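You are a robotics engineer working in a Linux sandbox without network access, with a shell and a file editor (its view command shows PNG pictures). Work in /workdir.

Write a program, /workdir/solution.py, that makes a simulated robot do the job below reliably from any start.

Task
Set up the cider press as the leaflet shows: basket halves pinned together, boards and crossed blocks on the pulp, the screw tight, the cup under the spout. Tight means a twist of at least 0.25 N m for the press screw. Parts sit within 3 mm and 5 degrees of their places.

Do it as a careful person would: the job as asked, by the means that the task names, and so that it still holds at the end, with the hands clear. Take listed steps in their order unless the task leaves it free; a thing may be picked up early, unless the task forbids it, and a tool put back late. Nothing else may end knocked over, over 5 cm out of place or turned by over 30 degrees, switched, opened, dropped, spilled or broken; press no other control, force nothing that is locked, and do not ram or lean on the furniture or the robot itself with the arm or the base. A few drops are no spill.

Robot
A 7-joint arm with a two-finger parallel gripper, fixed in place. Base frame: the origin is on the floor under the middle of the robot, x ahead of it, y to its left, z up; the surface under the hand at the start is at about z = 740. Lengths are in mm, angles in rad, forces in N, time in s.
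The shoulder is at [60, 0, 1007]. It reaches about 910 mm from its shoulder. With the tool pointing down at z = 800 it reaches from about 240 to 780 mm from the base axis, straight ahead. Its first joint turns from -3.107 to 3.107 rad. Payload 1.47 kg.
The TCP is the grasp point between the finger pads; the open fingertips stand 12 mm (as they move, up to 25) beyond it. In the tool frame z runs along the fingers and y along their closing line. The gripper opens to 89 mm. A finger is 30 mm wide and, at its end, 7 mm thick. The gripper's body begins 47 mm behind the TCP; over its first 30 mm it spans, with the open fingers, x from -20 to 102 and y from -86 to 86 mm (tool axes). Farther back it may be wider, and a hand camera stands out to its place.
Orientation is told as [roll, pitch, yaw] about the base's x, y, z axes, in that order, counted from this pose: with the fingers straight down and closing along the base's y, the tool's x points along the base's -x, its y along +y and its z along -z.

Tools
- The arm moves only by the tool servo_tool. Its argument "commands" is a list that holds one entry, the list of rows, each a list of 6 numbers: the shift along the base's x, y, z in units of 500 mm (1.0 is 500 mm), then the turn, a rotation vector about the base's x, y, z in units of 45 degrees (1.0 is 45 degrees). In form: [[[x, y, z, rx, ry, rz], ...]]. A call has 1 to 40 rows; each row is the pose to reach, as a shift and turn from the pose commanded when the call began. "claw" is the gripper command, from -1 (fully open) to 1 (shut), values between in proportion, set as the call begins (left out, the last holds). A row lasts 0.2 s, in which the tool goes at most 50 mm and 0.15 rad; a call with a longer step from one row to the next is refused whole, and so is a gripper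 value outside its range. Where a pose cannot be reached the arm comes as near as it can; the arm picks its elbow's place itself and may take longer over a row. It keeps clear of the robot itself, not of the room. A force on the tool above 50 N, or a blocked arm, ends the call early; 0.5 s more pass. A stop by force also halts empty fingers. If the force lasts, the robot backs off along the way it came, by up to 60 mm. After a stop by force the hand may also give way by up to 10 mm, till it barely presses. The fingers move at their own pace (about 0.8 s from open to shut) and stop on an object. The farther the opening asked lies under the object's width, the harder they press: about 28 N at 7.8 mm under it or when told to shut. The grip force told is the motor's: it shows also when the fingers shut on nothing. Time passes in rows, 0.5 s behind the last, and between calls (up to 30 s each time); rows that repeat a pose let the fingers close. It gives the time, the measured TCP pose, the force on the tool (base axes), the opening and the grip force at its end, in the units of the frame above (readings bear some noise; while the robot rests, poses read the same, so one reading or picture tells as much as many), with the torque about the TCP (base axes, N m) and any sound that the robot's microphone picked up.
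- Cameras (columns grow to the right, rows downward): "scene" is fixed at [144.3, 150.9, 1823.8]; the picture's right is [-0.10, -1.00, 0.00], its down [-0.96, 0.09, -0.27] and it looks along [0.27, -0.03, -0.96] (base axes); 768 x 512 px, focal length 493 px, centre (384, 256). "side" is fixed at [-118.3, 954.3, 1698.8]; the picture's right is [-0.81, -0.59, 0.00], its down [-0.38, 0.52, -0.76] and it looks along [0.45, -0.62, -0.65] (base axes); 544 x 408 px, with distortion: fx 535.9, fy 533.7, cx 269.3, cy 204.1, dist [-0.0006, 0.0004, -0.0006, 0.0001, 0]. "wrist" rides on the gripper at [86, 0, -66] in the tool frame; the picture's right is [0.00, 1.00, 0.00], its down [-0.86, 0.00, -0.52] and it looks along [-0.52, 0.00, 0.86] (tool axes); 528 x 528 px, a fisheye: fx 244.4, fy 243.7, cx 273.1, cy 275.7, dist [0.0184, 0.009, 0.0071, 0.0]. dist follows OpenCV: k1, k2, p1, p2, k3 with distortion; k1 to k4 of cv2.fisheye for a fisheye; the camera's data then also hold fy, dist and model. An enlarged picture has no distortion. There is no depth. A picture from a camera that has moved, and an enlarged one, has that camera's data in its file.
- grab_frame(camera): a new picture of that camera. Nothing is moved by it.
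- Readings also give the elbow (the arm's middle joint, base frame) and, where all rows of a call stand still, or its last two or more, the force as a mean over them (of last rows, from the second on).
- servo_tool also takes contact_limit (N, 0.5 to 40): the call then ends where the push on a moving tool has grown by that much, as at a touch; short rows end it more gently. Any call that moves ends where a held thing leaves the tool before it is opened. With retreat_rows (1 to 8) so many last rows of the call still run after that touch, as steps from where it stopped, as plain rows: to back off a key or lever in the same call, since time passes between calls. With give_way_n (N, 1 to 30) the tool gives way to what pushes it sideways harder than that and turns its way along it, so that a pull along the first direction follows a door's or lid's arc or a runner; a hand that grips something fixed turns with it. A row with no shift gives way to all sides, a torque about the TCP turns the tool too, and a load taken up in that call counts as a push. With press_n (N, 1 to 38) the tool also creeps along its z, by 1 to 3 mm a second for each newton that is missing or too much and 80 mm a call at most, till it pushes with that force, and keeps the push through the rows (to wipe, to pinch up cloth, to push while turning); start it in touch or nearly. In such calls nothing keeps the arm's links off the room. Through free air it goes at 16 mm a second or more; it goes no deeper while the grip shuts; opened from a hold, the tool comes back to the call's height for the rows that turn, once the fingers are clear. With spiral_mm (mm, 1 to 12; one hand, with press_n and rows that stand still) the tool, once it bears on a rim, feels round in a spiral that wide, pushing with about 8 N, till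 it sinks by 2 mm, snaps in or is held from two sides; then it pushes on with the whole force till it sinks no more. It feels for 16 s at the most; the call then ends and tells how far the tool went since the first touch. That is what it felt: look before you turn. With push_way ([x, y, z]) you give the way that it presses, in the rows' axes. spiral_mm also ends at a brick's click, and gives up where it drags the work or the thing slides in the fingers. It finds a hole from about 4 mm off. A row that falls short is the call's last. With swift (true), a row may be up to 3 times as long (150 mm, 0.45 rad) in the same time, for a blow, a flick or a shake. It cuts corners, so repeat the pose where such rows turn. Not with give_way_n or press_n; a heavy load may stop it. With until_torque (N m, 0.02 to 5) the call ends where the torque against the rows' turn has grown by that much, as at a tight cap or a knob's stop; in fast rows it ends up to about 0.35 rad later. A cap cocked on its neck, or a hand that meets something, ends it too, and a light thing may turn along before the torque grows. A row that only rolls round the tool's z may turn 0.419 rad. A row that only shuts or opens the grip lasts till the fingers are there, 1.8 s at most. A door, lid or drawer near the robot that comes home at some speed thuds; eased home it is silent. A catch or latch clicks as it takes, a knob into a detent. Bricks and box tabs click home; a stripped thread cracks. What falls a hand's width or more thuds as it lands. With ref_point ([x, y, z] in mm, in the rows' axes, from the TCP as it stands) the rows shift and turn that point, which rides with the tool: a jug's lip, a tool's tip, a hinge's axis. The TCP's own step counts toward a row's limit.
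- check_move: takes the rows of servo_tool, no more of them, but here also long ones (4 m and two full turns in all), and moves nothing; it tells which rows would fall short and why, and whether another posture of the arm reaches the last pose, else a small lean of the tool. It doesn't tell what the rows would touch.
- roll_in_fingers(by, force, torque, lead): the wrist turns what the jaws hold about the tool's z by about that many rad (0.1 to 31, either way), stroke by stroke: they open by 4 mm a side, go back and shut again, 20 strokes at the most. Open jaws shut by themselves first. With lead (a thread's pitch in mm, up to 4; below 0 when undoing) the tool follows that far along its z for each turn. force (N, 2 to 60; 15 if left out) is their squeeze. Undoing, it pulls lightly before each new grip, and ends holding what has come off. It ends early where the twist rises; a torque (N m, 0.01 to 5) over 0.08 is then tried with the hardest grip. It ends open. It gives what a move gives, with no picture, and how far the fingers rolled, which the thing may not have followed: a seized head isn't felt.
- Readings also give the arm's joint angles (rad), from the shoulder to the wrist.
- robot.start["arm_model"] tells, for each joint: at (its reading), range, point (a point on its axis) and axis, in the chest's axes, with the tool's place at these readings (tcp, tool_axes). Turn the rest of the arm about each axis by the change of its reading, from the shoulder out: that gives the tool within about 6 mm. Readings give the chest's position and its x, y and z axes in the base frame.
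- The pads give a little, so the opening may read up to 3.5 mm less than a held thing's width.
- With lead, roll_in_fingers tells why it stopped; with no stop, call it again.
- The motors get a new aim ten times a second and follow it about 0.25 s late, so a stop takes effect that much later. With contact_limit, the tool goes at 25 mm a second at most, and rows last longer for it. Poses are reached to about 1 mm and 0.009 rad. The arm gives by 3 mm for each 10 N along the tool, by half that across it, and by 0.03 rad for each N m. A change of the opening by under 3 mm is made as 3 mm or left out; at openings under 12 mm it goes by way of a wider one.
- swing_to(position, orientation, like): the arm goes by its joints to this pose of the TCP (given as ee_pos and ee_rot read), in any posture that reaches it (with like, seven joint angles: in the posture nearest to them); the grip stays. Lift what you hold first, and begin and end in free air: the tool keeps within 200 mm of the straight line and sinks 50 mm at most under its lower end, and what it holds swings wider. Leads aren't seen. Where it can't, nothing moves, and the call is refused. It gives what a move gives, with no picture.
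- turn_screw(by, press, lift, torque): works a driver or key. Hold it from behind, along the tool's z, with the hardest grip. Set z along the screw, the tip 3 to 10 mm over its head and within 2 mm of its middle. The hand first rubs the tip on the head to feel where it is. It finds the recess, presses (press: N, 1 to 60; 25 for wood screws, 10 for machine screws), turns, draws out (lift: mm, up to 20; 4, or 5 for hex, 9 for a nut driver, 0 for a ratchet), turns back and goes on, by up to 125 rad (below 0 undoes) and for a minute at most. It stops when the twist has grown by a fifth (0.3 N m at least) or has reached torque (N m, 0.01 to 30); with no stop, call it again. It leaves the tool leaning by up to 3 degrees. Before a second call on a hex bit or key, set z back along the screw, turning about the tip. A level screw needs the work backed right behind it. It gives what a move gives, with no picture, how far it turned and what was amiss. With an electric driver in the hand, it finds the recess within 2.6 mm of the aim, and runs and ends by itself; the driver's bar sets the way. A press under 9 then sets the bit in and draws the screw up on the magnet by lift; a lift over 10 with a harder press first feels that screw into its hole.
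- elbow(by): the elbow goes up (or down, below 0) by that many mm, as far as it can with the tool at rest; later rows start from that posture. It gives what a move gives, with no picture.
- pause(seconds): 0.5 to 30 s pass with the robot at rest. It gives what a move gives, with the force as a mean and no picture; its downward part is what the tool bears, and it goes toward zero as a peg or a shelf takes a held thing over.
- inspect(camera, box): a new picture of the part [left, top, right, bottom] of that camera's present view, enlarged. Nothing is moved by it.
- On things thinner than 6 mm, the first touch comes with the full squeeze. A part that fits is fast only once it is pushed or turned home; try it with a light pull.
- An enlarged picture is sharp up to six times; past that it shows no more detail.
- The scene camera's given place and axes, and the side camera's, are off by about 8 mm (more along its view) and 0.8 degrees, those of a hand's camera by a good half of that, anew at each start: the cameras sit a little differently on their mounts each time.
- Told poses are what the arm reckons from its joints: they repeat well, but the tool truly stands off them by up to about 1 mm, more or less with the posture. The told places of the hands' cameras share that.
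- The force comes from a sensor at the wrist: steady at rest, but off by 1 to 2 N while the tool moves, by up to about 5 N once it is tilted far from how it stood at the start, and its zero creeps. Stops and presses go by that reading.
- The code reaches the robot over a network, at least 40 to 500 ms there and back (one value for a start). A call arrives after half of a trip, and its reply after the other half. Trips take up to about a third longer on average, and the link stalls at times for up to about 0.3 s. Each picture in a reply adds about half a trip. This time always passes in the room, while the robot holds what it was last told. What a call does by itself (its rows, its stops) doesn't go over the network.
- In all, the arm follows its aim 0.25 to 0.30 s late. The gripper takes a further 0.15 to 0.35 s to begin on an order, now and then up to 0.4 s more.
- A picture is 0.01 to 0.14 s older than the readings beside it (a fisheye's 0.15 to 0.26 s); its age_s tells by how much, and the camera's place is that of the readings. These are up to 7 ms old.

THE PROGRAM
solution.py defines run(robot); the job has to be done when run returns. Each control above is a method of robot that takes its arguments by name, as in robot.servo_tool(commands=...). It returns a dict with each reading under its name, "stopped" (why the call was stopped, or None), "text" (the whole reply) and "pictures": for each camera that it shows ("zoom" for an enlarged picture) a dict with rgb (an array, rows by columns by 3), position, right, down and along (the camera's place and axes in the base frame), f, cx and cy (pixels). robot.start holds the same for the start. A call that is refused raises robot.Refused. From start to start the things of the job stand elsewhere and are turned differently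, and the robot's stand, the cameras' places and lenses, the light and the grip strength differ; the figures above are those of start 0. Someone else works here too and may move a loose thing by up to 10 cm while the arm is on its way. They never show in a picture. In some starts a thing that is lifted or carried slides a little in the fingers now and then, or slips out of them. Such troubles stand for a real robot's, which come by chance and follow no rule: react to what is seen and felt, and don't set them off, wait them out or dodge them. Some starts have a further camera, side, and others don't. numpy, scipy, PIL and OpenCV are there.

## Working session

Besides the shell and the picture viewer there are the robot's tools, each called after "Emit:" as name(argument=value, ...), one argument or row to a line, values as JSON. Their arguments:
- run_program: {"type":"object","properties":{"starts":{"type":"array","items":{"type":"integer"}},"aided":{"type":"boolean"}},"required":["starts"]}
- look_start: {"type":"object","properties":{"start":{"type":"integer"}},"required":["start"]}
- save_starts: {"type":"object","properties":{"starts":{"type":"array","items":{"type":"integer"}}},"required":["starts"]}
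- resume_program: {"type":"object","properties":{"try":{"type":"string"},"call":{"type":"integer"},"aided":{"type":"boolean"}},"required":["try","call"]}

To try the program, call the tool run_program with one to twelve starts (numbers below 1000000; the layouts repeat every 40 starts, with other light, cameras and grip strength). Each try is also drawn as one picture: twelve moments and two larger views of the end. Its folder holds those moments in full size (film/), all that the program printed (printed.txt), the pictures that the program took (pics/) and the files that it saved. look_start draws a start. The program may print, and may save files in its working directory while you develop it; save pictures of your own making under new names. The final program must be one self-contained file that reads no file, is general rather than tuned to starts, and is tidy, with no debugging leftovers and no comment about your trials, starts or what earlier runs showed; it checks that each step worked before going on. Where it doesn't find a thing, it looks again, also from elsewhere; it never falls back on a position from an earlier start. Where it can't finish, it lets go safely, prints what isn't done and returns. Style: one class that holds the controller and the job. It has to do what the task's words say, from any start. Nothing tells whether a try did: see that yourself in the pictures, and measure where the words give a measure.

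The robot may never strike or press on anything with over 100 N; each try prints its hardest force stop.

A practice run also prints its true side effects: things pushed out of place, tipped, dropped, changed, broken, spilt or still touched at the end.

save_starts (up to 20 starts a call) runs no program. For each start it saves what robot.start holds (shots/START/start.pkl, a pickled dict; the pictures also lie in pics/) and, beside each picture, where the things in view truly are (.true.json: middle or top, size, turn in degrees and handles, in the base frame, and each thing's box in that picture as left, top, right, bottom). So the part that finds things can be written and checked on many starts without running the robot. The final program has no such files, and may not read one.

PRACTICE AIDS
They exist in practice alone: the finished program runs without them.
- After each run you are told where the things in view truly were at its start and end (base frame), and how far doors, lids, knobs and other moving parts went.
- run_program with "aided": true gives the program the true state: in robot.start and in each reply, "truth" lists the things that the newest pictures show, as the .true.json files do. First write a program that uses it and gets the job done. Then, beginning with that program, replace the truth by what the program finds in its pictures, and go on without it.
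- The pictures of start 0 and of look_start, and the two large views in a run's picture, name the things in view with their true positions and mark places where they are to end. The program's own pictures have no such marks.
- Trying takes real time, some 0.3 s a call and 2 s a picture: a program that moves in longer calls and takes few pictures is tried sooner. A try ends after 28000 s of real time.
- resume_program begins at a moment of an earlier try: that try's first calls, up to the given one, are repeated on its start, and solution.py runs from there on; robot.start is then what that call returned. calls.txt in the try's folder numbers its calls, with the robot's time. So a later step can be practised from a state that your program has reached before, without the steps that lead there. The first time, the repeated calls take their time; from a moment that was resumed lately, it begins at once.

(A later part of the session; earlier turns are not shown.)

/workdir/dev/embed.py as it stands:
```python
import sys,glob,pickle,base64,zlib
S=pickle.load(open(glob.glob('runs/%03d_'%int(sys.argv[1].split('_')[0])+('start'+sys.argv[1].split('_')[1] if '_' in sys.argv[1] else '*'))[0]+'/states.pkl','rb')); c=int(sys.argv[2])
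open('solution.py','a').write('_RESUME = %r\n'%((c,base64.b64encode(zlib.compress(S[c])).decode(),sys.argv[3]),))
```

```bash
cd /workdir; wc -l src/*.py; cat dev/build.sh
```

```text
    76 src/1_geo.py
   246 src/2_shapes.py
   287 src/3_vision.py
   240 src/4_parts.py
  1185 src/5_job.py
  2034 total
#!/bin/bash
# build.sh            -> clean final;  build.sh dbg [RUN CALL [code]] -> with hook (resuming from that checkpoint)
cd /workdir
if [ "$1" = dbg ]; then cat src/[1-5]_*.py dev/hook.py > solution.py; else cat src/[1-5]_*.py | grep -v '#D$' > solution.py; fi
if [ -n "$2" ]; then python3 dev/embed.py "$2" "$3" "${4:-job.assemble()}"; fi
python3 -c "import ast;ast.parse(open('solution.py').read())" && wc -l solution.py
```

```bash
cd /workdir; dev/build.sh dbg; cat dev/hook.py
```

```text
2108 solution.py


import pickle, traceback, time as _time
np.set_printoptions(precision=2, suppress=True, linewidth=220)
_D = Record(lookouts=[], views=[], truth=[], calls=0, time=0, file=None, t0=_time.time())
_NAMES = {'press stand':'stand','basket half':'basket half','pressing board':'board','pressing block':'block','thrust disc':'disc','locking pin':'pin','juice cup':'cup','press screw':'screw','pin rack':'rack'}
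_MID = {'stand':(30,0,84.5),'basket half':(38.5,0,55),'board':(31,0,13),'block':(0,0,10),'disc':(0,0,9),'pin':(0,0,2),'cup':(0,0,26),'rack':(0,0,20),'screw':(0,0,61.5)}
def dbg(*a):
    if _D.file is None: _D.file = open('dbg.txt', 'w')
    a = [round(float(x), 2) if isinstance(x, (float, np.floating)) else x for x in a]
    print(f'{_D.calls:3d}', *a, file=_D.file, flush=True)
def six(p):
    s = untwist(p); return '[%.1f %.1f %.1f | %.1f %.1f %.1f]' % (*s[:3], *np.degrees(s[3:]))
def err(t):
    c = apply(t.pose, _MID[t.kind]); ds = [c - o['centre'] for o in _D.truth if _NAMES.get(o['name']) == t.kind]
    return 'E(%.1f %.1f %.1f) z%.1f' % (*min(ds, key=norm), t.pose[2,3]-740) if ds else '@(%.0f %.0f %.0f)' % tuple(c)
def hand_err(job, pose, first=False):
    t = job.held; c = apply(pose, _MID[t.kind]); os_ = [o for o in _D.truth if _NAMES.get(o['name']) == t.kind]
    if not os_: return ''
    o = min(os_, key=lambda o: norm(o['centre'] - c)); h = apply(inv(job.tool), o['centre']); mine = apply(inv(job.tool), c)
    if first: _D.h0 = h; _D.m0 = mine; return ''
    return 'T(%.1f %.1f %.1f) M(%.1f %.1f %.1f) tilt %s/%.0f' % (*(h - _D.h0), *(mine - _D.m0), o['tilt'], np.degrees(np.arccos(min(1, pose[2, 2]))))
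def keep(job, view):
    _D.views.append(dict(call=_D.calls, rgb=cv2.imencode('.png', _D.picture['rgb'])[1], picture={k: v for k, v in _D.picture.items() if k != 'rgb'}, gap=job.gap, correction=job.correction,
        things=[(t.kind, (job.tool @ t.in_hand if t is job.held else t.pose).copy(), t is job.held) for t in ([job.stand] if job.stand else []) + job.things], truth=_D.truth))
def cand(t, guess, found):
    os_ = [o for o in _D.truth if _NAMES.get(o['name']) == t.kind]; c = apply(t.pose, _MID[t.kind]); d = min([norm(c - o['centre']) for o in os_] or [99])
    if (found.quality > 0.62) != (d < 6) or found.quality > .62 and (found.quality < .7 or d > 3): dbg('   cand', t.kind, np.array([guess.quality, guess.alone, found.edges, found.colour, found.alone]), found.count, err(t))
def all_tiles(job, view, point):
    _D.lookouts.append(dict(call=_D.calls, point=point, stand=job.stand.pose.copy()))
    if len(_D.lookouts) <= 0:
        for cell in product(range(3), range(3)): view.tiles[cell] = job.picture([TILE_EDGES[list(cell)] - 2, TILE_EDGES[np.add(cell, 1)] + 2])
class _Spy:
    def __init__(s, r): s.r = r; s.start = r.start; s.Refused = r.Refused; _D.truth = r.start.get('truth', [])
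    def __getattr__(s, n):
        def f(**k):
            _D.calls += 1
            o = getattr(s.r, n)(**k); _D.time = o.get('time', _D.time)
            if o.get('truth'): _D.truth = o['truth']
            if 'left the tool' in str(o.get('stopped')): dbg('   SLIP at', np.round(o['ee_pos']), 'gap', o['finger_gap'])
            if o.get('pictures'): _D.picture = list(o['pictures'].values())[-1]
            for line in o['text'].split('\n'):
                if any(w in line.lower() for w in ('sound', 'heard', 'thud', 'click', 'crack')): dbg('   TEXT', line[:200])
            for line in o['text'].split('\n'):
                if line.startswith('hardest') and line != getattr(_D, 'hard', ''): _D.hard = line; dbg('   HARD', line, o['stopped'])
            return o
        return f
_STATES = {}
def checkpoint(job):
    d = {k: v for k, v in job.__dict__.items() if k not in ('robot', 'lens', 'earlier')}; d['earlier'] = {}
    d['lens'] = Record(**{k: v for k, v in job.lens.__dict__.items() if k not in ('image', 'tones', 'blurred')})
    _STATES[_D.calls] = pickle.dumps((d, _D.truth)); dbg('CHECKPOINT')
_RESUME = None
def debug_run(robot):
    try:
        if _RESUME:
            import base64, zlib
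            job = CiderPress.__new__(CiderPress); job.robot = _Spy(robot); d, _D.truth = pickle.loads(zlib.decompress(base64.b64decode(_RESUME[1])))
            job.__dict__.update(d); _D.calls = _RESUME[0]
            for (k, old), (_, new) in zip(job.steps, leaflet_steps()):
                for a, b in zip(old, new):
                    if a.thing is None: a.pose = b.pose
            exec(_RESUME[2])
        else:
            job = CiderPress(_Spy(robot)); job.run()
    except Exception as e:
        dbg(traceback.format_exc()); print('EXC', repr(e))
    dbg('END time', _D.time, 'real', round(_time.time() - _D.t0), 'cpu', round(_time.process_time()))
    pickle.dump(_D.views, open('views.pkl', 'wb')); pickle.dump(_STATES, open('states.pkl', 'wb')); pickle.dump(_D.lookouts, open('lookouts.pkl', 'wb'))
def posture(job, reply):
    if not hasattr(job, 'model') or 'elbow' not in reply: return
    w = job.inverse([job.tool])[0]; d = norm(job.forward(w)[1][0, 3] - job.forward(job.joints[None])[1][0, 3])
    if d > 110 and abs(d - getattr(_D, 'dev', 0)) > 30 or 'blocked' in str(reply['stopped']): dbg('   ELBOW', round(d), job.joints, 'want', w[0])
    _D.dev = d
```

Emit:
run_program(
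  starts=[87,92,138,107,112,116,117,110,79,80],
  aided=true,
)

```text
start 87: the program ran to its end; ended at 1778 s after 714 calls; force stops 0; side effects: none; picture: runs/032_start87/film.png
truly, at the start (base frame, mm): press stand middle [647.0, 56.0, 824.0], turned -88.0 degrees; basket half middle [743.0, 288.0, 795.0], turned 74.0 degrees; pressing board middle [607.0, 368.0, 753.0], turned -90.0 degrees; basket half middle [857.0, -223.0, 795.0], turned 99.0 degrees; pressing board middle [628.0, -327.0, 753.0], turned -178.0 degrees; pressing block middle [482.0, 239.0, 750.0], turned 47.0 degrees; pressing block middle [455.0, -44.0, 750.0], turned 8.0 degrees; pressing block middle [504.0, 305.0, 750.0], turned 87.0 degrees; pressing block middle [509.0, 414.0, 750.0], turned -13.0 degrees; thrust disc middle [540.0, -218.0, 749.0], turned 90.0 degrees; locking pin middle [431.0, -146.0, 782.0], turned -87.0 degrees; locking pin middle [434.0, -201.0, 782.0], turned -87.0 degrees; juice cup middle [611.0, 252.0, 766.0], turned -93.0 degrees; press screw middle [705.0, -94.0, 765.0], turned 124.0 degrees; short green log middle [480.0, 485.0, 750.0], turned 0.0 degrees
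truly, at the end (base frame, mm): press stand middle [647.0, 56.0, 824.0], turned -89.0 degrees; basket half middle [715.0, 58.0, 879.0], turned -89.0 degrees; pressing board middle [646.0, 56.0, 912.0], turned 91.0 degrees; basket half middle [639.0, 57.0, 879.0], turned 91.0 degrees; pressing board middle [707.0, 57.0, 912.0], turned -89.0 degrees; pressing block middle [677.0, 83.0, 935.0], turned -89.0 degrees; pressing block middle [650.0, 57.0, 955.0], turned 1.0 degrees; pressing block middle [703.0, 58.0, 955.0], turned -178.0 degrees; pressing block middle [678.0, 31.0, 935.0], turned -88.0 degrees; thrust disc middle [677.0, 57.0, 974.0], turned -179.0 degrees; locking pin middle [674.0, 140.0, 924.0], turned -90.0 degrees; locking pin middle [678.0, -26.0, 924.0], turned -89.0 degrees; juice cup middle [542.0, 52.0, 782.0], turned 63.0 degrees; press screw middle [677.0, 57.0, 950.0], turned 97.0 degrees; leaflet middle [934.0, 234.0, 873.0], turned -90.0 degrees
The cider press is set up.

start 92: the program ran to its end; ended at 863 s after 397 calls; force stops 0; side effects: none; picture: runs/032_start92/film.png
truly, at the start (base frame, mm): press stand middle [437.0, 507.0, 824.0], turned -51.0 degrees; basket half middle [306.0, 806.0, 795.0], turned -61.0 degrees; pressing board middle [199.0, 718.0, 753.0], turned 115.0 degrees; basket half middle [730.0, 449.0, 795.0], turned -163.0 degrees; pressing board middle [653.0, 220.0, 753.0], turned 20.0 degrees; pressing block middle [254.0, 368.0, 750.0], turned 55.0 degrees; pressing block middle [162.0, 502.0, 750.0], turned 44.0 degrees; pressing block middle [131.0, 586.0, 750.0], turned -48.0 degrees; pressing block middle [100.0, 642.0, 750.0], turned -11.0 degrees; thrust disc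 middle [532.0, 310.0, 749.0], turned -123.0 degrees; locking pin middle [455.0, 232.0, 782.0], turned -48.0 degrees; locking pin middle [493.0, 192.0, 782.0], turned -48.0 degrees; juice cup middle [227.0, 554.0, 766.0], turned -24.0 degrees; press screw middle [540.0, 140.0, 801.0], turned -48.0 degrees; pin rack middle [499.0, 184.0, 760.0], turned -48.0 degrees
truly, at the end (base frame, mm): press stand middle [415.0, 472.0, 824.0], turned -52.0 degrees; basket half middle [467.0, 513.0, 879.0], turned -52.0 degrees; pressing board middle [413.0, 471.0, 912.0], turned 127.0 degrees; basket half middle [408.0, 467.0, 879.0], turned 128.0 degrees; pressing board middle [463.0, 509.0, 912.0], turned -52.0 degrees; pressing block middle [455.0, 469.0, 935.0], turned 127.0 degrees; pressing block middle [418.0, 474.0, 955.0], turned -143.0 degrees; pressing block middle [459.0, 505.0, 955.0], turned 37.0 degrees; pressing block middle [423.0, 511.0, 935.0], turned -52.0 degrees; thrust disc middle [438.0, 489.0, 974.0], turned -175.0 degrees; locking pin middle [387.0, 555.0, 924.0], turned -54.0 degrees; locking pin middle [488.0, 425.0, 924.0], turned 126.0 degrees; juice cup middle [330.0, 407.0, 782.0], turned -44.0 degrees; press screw middle [438.0, 490.0, 950.0], turned -171.0 degrees; pin rack middle [499.0, 184.0, 760.0], turned -48.0 degrees
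The cider press is set up.

start 138: the program ran to its end; ended at 1414 s after 543 calls; force stops 0; side effects: none; picture: runs/032_start138/film.png
truly, at the start (base frame, mm): press stand middle [578.0, 183.0, 824.0], turned -89.0 degrees; basket half middle [653.0, 470.0, 795.0], turned -90.0 degrees; pressing board middle [551.0, 543.0, 753.0], turned 93.0 degrees; basket half middle [720.0, -40.0, 795.0], turned 31.0 degrees; pressing board middle [633.0, -206.0, 753.0], turned 170.0 degrees; pressing block middle [412.0, 370.0, 750.0], turned -47.0 degrees; pressing block middle [724.0, 378.0, 750.0], turned 168.0 degrees; pressing block middle [402.0, 547.0, 750.0], turned -82.0 degrees; pressing block middle [447.0, 472.0, 750.0], turned -146.0 degrees; thrust disc middle [510.0, -35.0, 749.0], turned -72.0 degrees; locking pin middle [374.0, 16.0, 782.0], turned -90.0 degrees; locking pin middle [374.0, -39.0, 782.0], turned -90.0 degrees; juice cup middle [355.0, 265.0, 766.0], turned 148.0 degrees; press screw middle [383.0, -215.0, 758.0], turned -89.0 degrees; pin rack middle [374.0, -49.0, 760.0], turned -90.0 degrees
truly, at the end (base frame, mm): press stand middle [578.0, 183.0, 824.0], turned -89.0 degrees; basket half middle [646.0, 184.0, 879.0], turned -89.0 degrees; pressing board middle [577.0, 183.0, 912.0], turned 91.0 degrees; basket half middle [570.0, 184.0, 879.0], turned 91.0 degrees; pressing board middle [640.0, 183.0, 912.0], turned -89.0 degrees; pressing block middle [609.0, 158.0, 935.0], turned -89.0 degrees; pressing block middle [634.0, 183.0, 955.0], turned -179.0 degrees; pressing block middle [582.0, 183.0, 955.0], turned 1.0 degrees; pressing block middle [608.0, 209.0, 935.0], turned 91.0 degrees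; thrust disc middle [608.0, 183.0, 974.0], turned -71.0 degrees; locking pin middle [610.0, 101.0, 924.0], turned -89.0 degrees; locking pin middle [607.0, 266.0, 924.0], turned 91.0 degrees; juice cup middle [472.0, 181.0, 782.0], turned -153.0 degrees; press screw middle [608.0, 184.0, 950.0], turned -93.0 degrees; pin rack middle [374.0, -49.0, 760.0], turned -90.0 degrees
The cider press is set up.

start 107: the program ran to its end; ended at 1652 s after 580 calls; force stops 0; side effects: none; picture: runs/032_start107/film.png
truly, at the start (base frame, mm): press stand middle [470.0, 531.0, 824.0], turned -42.0 degrees; basket half middle [318.0, 787.0, 795.0], turned 105.0 degrees; pressing board middle [165.0, 684.0, 753.0], turned 115.0 degrees; basket half middle [689.0, 457.0, 795.0], turned -122.0 degrees; pressing board middle [712.0, 252.0, 753.0], turned 76.0 degrees; pressing block middle [312.0, 396.0, 750.0], turned 78.0 degrees; pressing block middle [247.0, 484.0, 750.0], turned -161.0 degrees; pressing block middle [164.0, 559.0, 750.0], turned 32.0 degrees; pressing block middle [65.0, 629.0, 750.0], turned 7.0 degrees; thrust disc middle [574.0, 306.0, 749.0], turned -32.0 degrees; locking pin middle [415.0, 278.0, 782.0], turned -46.0 degrees; locking pin middle [453.0, 238.0, 782.0], turned -46.0 degrees; juice cup middle [272.0, 577.0, 766.0], turned 71.0 degrees; press screw middle [593.0, 117.0, 758.0], turned 108.0 degrees; pin rack middle [460.0, 231.0, 760.0], turned -46.0 degrees
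truly, at the end (base frame, mm): press stand middle [440.0, 499.0, 824.0], turned -39.0 degrees; basket half middle [433.0, 493.0, 879.0], turned 141.0 degrees; pressing board middle [439.0, 497.0, 912.0], turned 141.0 degrees; basket half middle [482.0, 552.0, 879.0], turned -39.0 degrees; pressing board middle [713.0, 252.0, 753.0], turned 76.0 degrees; pressing block middle [700.0, 402.0, 750.0], turned 135.0 degrees; pressing block middle [199.0, 720.0, 750.0], turned 0.0 degrees; pressing block middle [164.0, 559.0, 750.0], turned 32.0 degrees; pressing block middle [65.0, 629.0, 750.0], turned 7.0 degrees; thrust disc middle [574.0, 306.0, 749.0], turned -32.0 degrees; locking pin middle [521.0, 470.0, 924.0], turned -41.0 degrees; locking pin middle [393.0, 574.0, 924.0], turned -40.0 degrees; juice cup middle [322.0, 633.0, 766.0], turned 68.0 degrees; press screw middle [593.0, 117.0, 758.0], turned 108.0 degrees; pin rack middle [460.0, 231.0, 760.0], turned -46.0 degrees
Stopped, because the cup did not go down into its place. Not done: board, block, block, block, block, disc, screw, cup, tightening the screw.

start 112: the program ran to its end; ended at 954 s after 436 calls; force stops 0; side effects: none; picture: runs/032_start112/film.png
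truly, at the start (base frame, mm): press stand middle [560.0, 123.0, 824.0], turned 90.0 degrees; basket half middle [643.0, 378.0, 795.0], turned -81.0 degrees; pressing board middle [535.0, 396.0, 753.0], turned -86.0 degrees; basket half middle [685.0, -139.0, 795.0], turned 75.0 degrees; pressing board middle [502.0, -210.0, 753.0], turned -27.0 degrees; pressing block middle [375.0, 446.0, 750.0], turned -151.0 degrees; pressing block middle [338.0, 162.0, 750.0], turned -65.0 degrees; pressing block middle [335.0, 253.0, 750.0], turned 65.0 degrees; pressing block middle [299.0, 360.0, 750.0], turned 16.0 degrees; thrust disc middle [350.0, -314.0, 749.0], turned -127.0 degrees; locking pin middle [367.0, -41.0, 782.0], turned -106.0 degrees; locking pin middle [352.0, -94.0, 782.0], turned -106.0 degrees; juice cup middle [359.0, 58.0, 766.0], turned -89.0 degrees; press screw middle [333.0, -161.0, 801.0], turned -106.0 degrees; pin rack middle [349.0, -104.0, 760.0], turned -106.0 degrees
truly, at the end (base frame, mm): press stand middle [556.0, 55.0, 824.0], turned 89.0 degrees; basket half middle [564.0, 54.0, 879.0], turned -91.0 degrees; pressing board middle [558.0, 55.0, 912.0], turned -91.0 degrees; basket half middle [489.0, 55.0, 879.0], turned 89.0 degrees; pressing board middle [495.0, 55.0, 912.0], turned 89.0 degrees; pressing block middle [526.0, 30.0, 935.0], turned 90.0 degrees; pressing block middle [552.0, 54.0, 955.0], turned 179.0 degrees; pressing block middle [500.0, 55.0, 955.0], turned -1.0 degrees; pressing block middle [527.0, 81.0, 935.0], turned -91.0 degrees; thrust disc middle [526.0, 55.0, 974.0], turned 172.0 degrees; locking pin middle [528.0, 138.0, 924.0], turned -90.0 degrees; locking pin middle [525.0, -28.0, 924.0],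 turned 89.0 degrees; juice cup middle [663.0, 54.0, 782.0], turned 1.0 degrees; press screw middle [526.0, 55.0, 950.0], turned -125.0 degrees; pin rack middle [349.0, -104.0, 760.0], turned -106.0 degrees
The cider press is set up.

start 116: the program ran to its end; ended at 1251 s after 615 calls; force stops 0; side effects: none; picture: runs/032_start116/film.png
truly, at the start (base frame, mm): press stand middle [529.0, 54.0, 824.0], turned -89.0 degrees; basket half middle [619.0, 398.0, 795.0], turned -93.0 degrees; pressing board middle [418.0, 383.0, 753.0], turned -99.0 degrees; basket half middle [728.0, -170.0, 795.0], turned -147.0 degrees; pressing board middle [505.0, -329.0, 753.0], turned 154.0 degrees; pressing block middle [323.0, 202.0, 750.0], turned -171.0 degrees; pressing block middle [455.0, 220.0, 750.0], turned -112.0 degrees; pressing block middle [323.0, 52.0, 750.0], turned 98.0 degrees; pressing block middle [323.0, 355.0, 750.0], turned -166.0 degrees; thrust disc middle [471.0, -175.0, 749.0], turned -61.0 degrees; locking pin middle [353.0, -106.0, 782.0], turned -95.0 degrees; locking pin middle [349.0, -161.0, 782.0], turned -95.0 degrees; juice cup middle [580.0, 240.0, 766.0], turned -132.0 degrees; press screw middle [340.0, -331.0, 758.0], turned 38.0 degrees; short green log middle [380.0, 485.0, 750.0], turned 0.0 degrees; short plain log middle [380.0, 535.0, 750.0], turned 0.0 degrees
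truly, at the end (base frame, mm): press stand middle [529.0, 54.0, 824.0], turned -89.0 degrees; basket half middle [522.0, 55.0, 879.0], turned 91.0 degrees; pressing board middle [529.0, 56.0, 912.0], turned 92.0 degrees; basket half middle [597.0, 57.0, 879.0], turned -89.0 degrees; pressing board middle [592.0, 57.0, 912.0], turned -89.0 degrees; pressing block middle [533.0, 56.0, 955.0], turned -179.0 degrees; pressing block middle [559.0, 83.0, 935.0], turned 91.0 degrees; pressing block middle [585.0, 56.0, 955.0], turned -178.0 degrees; pressing block middle [560.0, 30.0, 935.0], turned 91.0 degrees; thrust disc middle [559.0, 56.0, 974.0], turned 180.0 degrees; locking pin middle [558.0, 139.0, 924.0], turned -88.0 degrees; locking pin middle [561.0, -27.0, 924.0], turned -89.0 degrees; juice cup middle [424.0, 52.0, 782.0], turned -43.0 degrees; press screw middle [559.0, 55.0, 950.0], turned -73.0 degrees; pin rack middle [348.0, -171.0, 760.0], turned -95.0 degrees; leaflet middle [819.0, 212.0, 873.0], turned -89.0 degrees
The cider press is set up.

start 117: the program ran to its end; ended at 1140 s after 453 calls; force stops 0; side effects: none; picture: runs/032_start117/film.png
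truly, at the start (base frame, mm): press stand middle [551.0, 185.0, 824.0], turned -90.0 degrees; basket half middle [622.0, 509.0, 795.0], turned -88.0 degrees; pressing board middle [509.0, 503.0, 753.0], turned 84.0 degrees; basket half middle [762.0, -6.0, 795.0], turned 3.0 degrees; pressing board middle [596.0, -185.0, 753.0], turned -106.0 degrees; pressing block middle [407.0, 368.0, 750.0], turned -132.0 degrees; pressing block middle [357.0, 179.0, 750.0], turned -36.0 degrees; pressing block middle [320.0, 412.0, 750.0], turned 170.0 degrees; pressing block middle [392.0, 465.0, 750.0], turned -32.0 degrees; thrust disc middle [528.0, -19.0, 749.0], turned -90.0 degrees; locking pin middle [353.0, 31.0, 782.0], turned -93.0 degrees; locking pin middle [350.0, -24.0, 782.0], turned -93.0 degrees; juice cup middle [507.0, 382.0, 766.0], turned -71.0 degrees; press screw middle [343.0, -190.0, 758.0], turned -152.0 degrees; short green log middle [380.0, 635.0, 750.0], turned 0.0 degrees; short plain log middle [380.0, 685.0, 750.0], turned 0.0 degrees
truly, at the end (base frame, mm): press stand middle [550.0, 185.0, 824.0], turned -90.0 degrees; basket half middle [617.0, 183.0, 879.0], turned -90.0 degrees; pressing board middle [548.0, 185.0, 912.0], turned 89.0 degrees; basket half middle [542.0, 185.0, 879.0], turned 89.0 degrees; pressing board middle [611.0, 183.0, 912.0], turned -90.0 degrees; pressing block middle [580.0, 211.0, 935.0], turned 89.0 degrees; pressing block middle [605.0, 184.0, 955.0], turned 0.0 degrees; pressing block middle [553.0, 183.0, 955.0], turned 179.0 degrees; pressing block middle [579.0, 158.0, 935.0], turned -91.0 degrees; thrust disc middle [579.0, 184.0, 974.0], turned -121.0 degrees; locking pin middle [581.0, 267.0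, 924.0], turned -90.0 degrees; locking pin middle [579.0, 101.0, 924.0], turned -90.0 degrees; juice cup middle [444.0, 186.0, 782.0], turned -47.0 degrees; press screw middle [580.0, 185.0, 950.0], turned 93.0 degrees; pin rack middle [349.0, -34.0, 760.0], turned -93.0 degrees; leaflet middle [832.0, 335.0, 873.0], turned -90.0 degrees
The cider press is set up.

start 110: the program ran to its end; ended at 1051 s after 455 calls; force stops 0; side effects: none; picture: runs/032_start110/film.png
truly, at the start (base frame, mm): press stand middle [368.0, 493.0, 824.0], turned -47.0 degrees; basket half middle [223.0, 714.0, 795.0], turned -39.0 degrees; pressing board middle [54.0, 717.0, 753.0], turned 164.0 degrees; basket half middle [669.0, 493.0, 795.0], turned 30.0 degrees; pressing board middle [503.0, 227.0, 753.0], turned 153.0 degrees; pressing block middle [69.0, 515.0, 750.0], turned -42.0 degrees; pressing block middle [110.0, 481.0, 750.0], turned 116.0 degrees; pressing block middle [-46.0, 653.0, 750.0], turned -58.0 degrees; pressing block middle [8.0, 571.0, 750.0], turned 81.0 degrees; thrust disc middle [174.0, 371.0, 749.0], turned 24.0 degrees; locking pin middle [315.0, 265.0, 782.0], turned -45.0 degrees; locking pin middle [354.0, 226.0, 782.0], turned -45.0 degrees; juice cup middle [174.0, 550.0, 766.0], turned -128.0 degrees; press screw middle [432.0, 99.0, 758.0], turned -76.0 degrees; pin rack middle [361.0, 219.0, 760.0], turned -45.0 degrees
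truly, at the end (base frame, mm): press stand middle [368.0, 493.0, 824.0], turned -47.0 degrees; basket half middle [418.0, 539.0, 879.0], turned -47.0 degrees; pressing board middle [366.0, 491.0, 912.0], turned 133.0 degrees; basket half middle [362.0, 487.0, 879.0], turned 132.0 degrees; pressing board middle [412.0, 536.0, 912.0], turned -47.0 degrees; pressing block middle [371.0, 495.0, 955.0], turned -137.0 degrees; pressing block middle [409.0, 531.0, 955.0], turned -137.0 degrees; pressing block middle [373.0, 533.0, 935.0], turned 133.0 degrees; pressing block middle [408.0, 495.0, 935.0], turned -47.0 degrees; thrust disc middle [390.0, 513.0, 974.0], turned 3.0 degrees; locking pin middle [334.0, 574.0, 924.0], turned -46.0 degrees; locking pin middle [446.0, 452.0, 924.0], turned -45.0 degrees; juice cup middle [292.0, 422.0, 782.0], turned 5.0 degrees; press screw middle [390.0, 513.0, 950.0], turned -178.0 degrees; pin rack middle [361.0, 219.0, 760.0], turned -45.0 degrees
The cider press is set up.

start 79: the program ran to its end; ended at 1078 s after 496 calls; force stops 0; side effects: none; picture: runs/032_start79/film.png
truly, at the start (base frame, mm): press stand middle [472.0, 78.0, 824.0], turned -92.0 degrees; basket half middle [535.0, 301.0, 795.0], turned -86.0 degrees; pressing board middle [433.0, 423.0, 753.0], turned -75.0 degrees; basket half middle [723.0, -145.0, 795.0], turned 43.0 degrees; pressing board middle [546.0, -220.0, 753.0], turned 80.0 degrees; pressing block middle [275.0, 199.0, 750.0], turned -137.0 degrees; pressing block middle [319.0, 314.0, 750.0], turned -100.0 degrees; pressing block middle [305.0, 393.0, 750.0], turned -80.0 degrees; pressing block middle [316.0, 480.0, 750.0], turned -66.0 degrees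; thrust disc middle [437.0, -139.0, 749.0], turned 108.0 degrees; locking pin middle [303.0, -120.0, 782.0], turned -100.0 degrees; locking pin middle [294.0, -174.0, 782.0], turned -100.0 degrees; juice cup middle [406.0, 246.0, 766.0], turned 15.0 degrees; press screw middle [284.0, 65.0, 765.0], turned 13.0 degrees; leaflet middle [768.0, 341.0, 873.0], turned -89.0 degrees; short green log middle [330.0, 535.0, 750.0], turned 0.0 degrees
truly, at the end (base frame, mm): press stand middle [472.0, 78.0, 824.0], turned -93.0 degrees; basket half middle [465.0, 79.0, 879.0], turned 87.0 degrees; pressing board middle [472.0, 78.0, 912.0], turned 87.0 degrees; basket half middle [540.0, 76.0, 879.0], turned -93.0 degrees; pressing board middle [534.0, 77.0, 912.0], turned -92.0 degrees; pressing block middle [529.0, 76.0, 955.0], turned 178.0 degrees; pressing block middle [477.0, 78.0, 955.0], turned 177.0 degrees; pressing block middle [501.0, 52.0, 935.0], turned -93.0 degrees; pressing block middle [504.0, 103.0, 935.0], turned -92.0 degrees; thrust disc middle [503.0, 77.0, 974.0], turned -135.0 degrees; locking pin middle [506.0, 160.0, 924.0], turned -91.0 degrees; locking pin middle [498.0, -5.0, 924.0], turned -93.0 degrees; juice cup middle [368.0, 82.0, 782.0], turned 134.0 degrees; press screw middle [502.0, 77.0, 950.0], turned -90.0 degrees; pin rack middle [292.0, -184.0, 760.0], turned -100.0 degrees
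The cider press is set up.

start 80: the program ran to its end; ended at 1121 s after 537 calls; force stops 0; side effects: none; picture: runs/032_start80/film.png
truly, at the start (base frame, mm): press stand middle [441.0, 106.0, 824.0], turned -90.0 degrees; basket half middle [553.0, 370.0, 795.0], turned -90.0 degrees; pressing board middle [441.0, 405.0, 753.0], turned -133.0 degrees; basket half middle [679.0, -233.0, 795.0], turned -64.0 degrees; pressing board middle [516.0, -227.0, 753.0], turned 152.0 degrees; pressing block middle [259.0, 143.0, 750.0], turned -165.0 degrees; pressing block middle [305.0, 283.0, 750.0], turned -133.0 degrees; pressing block middle [321.0, 364.0, 750.0], turned -67.0 degrees; pressing block middle [274.0, 458.0, 750.0], turned -12.0 degrees; thrust disc middle [436.0, -90.0, 749.0], turned -27.0 degrees; locking pin middle [296.0, -62.0, 782.0], turned -86.0 degrees; locking pin middle [300.0, -117.0, 782.0], turned -86.0 degrees; juice cup middle [403.0, 288.0, 766.0], turned -169.0 degrees; press screw middle [315.0, -277.0, 758.0], turned 84.0 degrees; pin rack middle [301.0, -127.0, 760.0], turned -86.0 degrees; leaflet middle [715.0, 287.0, 873.0], turned -93.0 degrees
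truly, at the end (base frame, mm): press stand middle [441.0, 107.0, 824.0], turned -90.0 degrees; basket half middle [434.0, 108.0, 879.0], turned 89.0 degrees; pressing board middle [440.0, 107.0, 912.0], turned 90.0 degrees; basket half middle [510.0, 106.0, 879.0], turned -91.0 degrees; pressing board middle [503.0, 107.0, 912.0], turned -91.0 degrees; pressing block middle [446.0, 107.0, 955.0], turned 180.0 degrees; pressing block middle [498.0, 107.0, 955.0], turned 180.0 degrees; pressing block middle [473.0, 133.0, 935.0], turned -90.0 degrees; pressing block middle [472.0, 82.0, 935.0], turned -91.0 degrees; thrust disc middle [472.0, 107.0, 974.0], turned -90.0 degrees; locking pin middle [471.0, 25.0, 924.0], turned -92.0 degrees; locking pin middle [473.0, 190.0, 924.0], turned -89.0 degrees; juice cup middle [335.0, 108.0, 782.0], turned -85.0 degrees; press screw middle [471.0, 107.0, 950.0], turned -99.0 degrees; pin rack middle [301.0, -127.0, 760.0], turned -86.0 degrees; leaflet middle [715.0, 287.0, 873.0], turned -93.0 degrees
The cider press is set up.
```

```bash
cd /workdir; python3 dev/final.py 32 2>&1 | cut -c1-220 | tail -40; grep -c . runs/032_start107/dbg.txt; grep "SETBACK\|SLIP\|HARD\|NUDGE\|TEXT" runs/032_start107/dbg.txt | cut -c1-200
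```

```text
107 bas(1,-2,0) bas(1,-1,0) pin(1,-1,0) pin(2,-2,0) boa(1,0,0) boa far blo far blo far blo far blo far dis far scr far cup far
110 bas(0,0,0) bas(1,0,0) pin(0,1,0) pin(1,0,0) boa(2,0,0) boa(0,-1,0) blo(-1,0,0) blo(-1,0,0) blo(0,0,0) blo(0,1,0) dis(0,0,0) scr(0,0,-13) cup(-1,0,0)
112 bas(0,-1,0) bas(2,-1,0) pin(0,-1,0) pin(1,0,0) boa(1,0,0) boa(0,-1,0) blo(0,0,0) blo(1,-1,0) blo(0,-1,0) blo(0,-1,0) dis(0,-1,0) scr(0,-1,-13) cup(2,1,0)
116 bas(-2,-1,0) bas(0,-2,0) pin(0,-1,0) pin(-1,-1,0) boa(-1,-2,0) boa(-2,-2,0) blo(0,-2,0) blo(-1,-1,0) blo(0,-1,0) blo(0,-2,0) dis(0,-1,0) scr(0,0,-13) cup(0,0,0)
117 bas(0,0,0) bas(2,2,0) pin(-1,1,0) pin(1,1,0) boa(1,0,0) boa(0,2,0) blo(0,0,0) blo(1,1,0) blo(1,1,0) blo(1,2,0) dis(1,1,0) scr(0,0,-13) cup(1,-1,0)
138 bas(-1,-1,0) bas(1,0,0) pin(0,1,0) pin(-1,0,0) boa(0,0,0) boa(-1,1,0) blo(0,1,0) blo(-1,0,0) blo(0,1,0) blo(0,0,0) dis(0,1,0) scr(0,0,-13) cup(1,0,0)
79 bas(-1,-1,0) bas(0,-2,0) pin(0,-1,0) pin(0,-1,0) boa(-1,0,0) boa(-1,-2,0) blo(-1,-1,0) blo(0,-2,0) blo(-1,-1,0) blo(-1,0,0) dis(-1,-1,0) scr(0,-1,-13) cup(-1,1,0)
80 bas(-1,-1,0) bas(0,1,0) pin(-2,0,0) pin(0,-1,0) boa(0,0,0) boa(-1,0,0) blo(-2,0,0) blo(-1,-1,0) blo(-1,0,0) blo(-1,0,0) dis(-1,0,0) scr(0,0,-13) cup(1,-1,0)
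87 bas(-1,-1,0) bas(0,-1,0) pin(2,-1,0) pin(0,0,0) boa(0,0,0) boa(1,0,0) blo(0,0,0) blo(-1,0,0) blo(0,-1,0) blo(1,-1,0) dis(0,0,0) scr(0,0,-13) cup(0,2,0)
92 bas(0,0,0) bas(2,0,0) pin(1,0,0) pin(1,-1,0) boa(1,0,0) boa(0,0,0) blo(0,0,0) blo(0,1,0) blo(1,1,0) blo(0,0,0) dis(1,1,0) scr(1,0,-13) cup(2,-1,0)
329
 47    SLIP at [620. 201. 828.] gap 0.0
 47    TEXT heard: thud
 47 SETBACK the block has slipped out
289    SLIP at [619. 208. 909.] gap 0.0
289 SETBACK the block has slipped out
320 SETBACK no grip was found for the board
405 SETBACK no grip was found for the board
495 SETBACK the cup did not go down into its place
532 SETBACK the cup did not go down into its place
569 SETBACK the cup did not go down into its place
```

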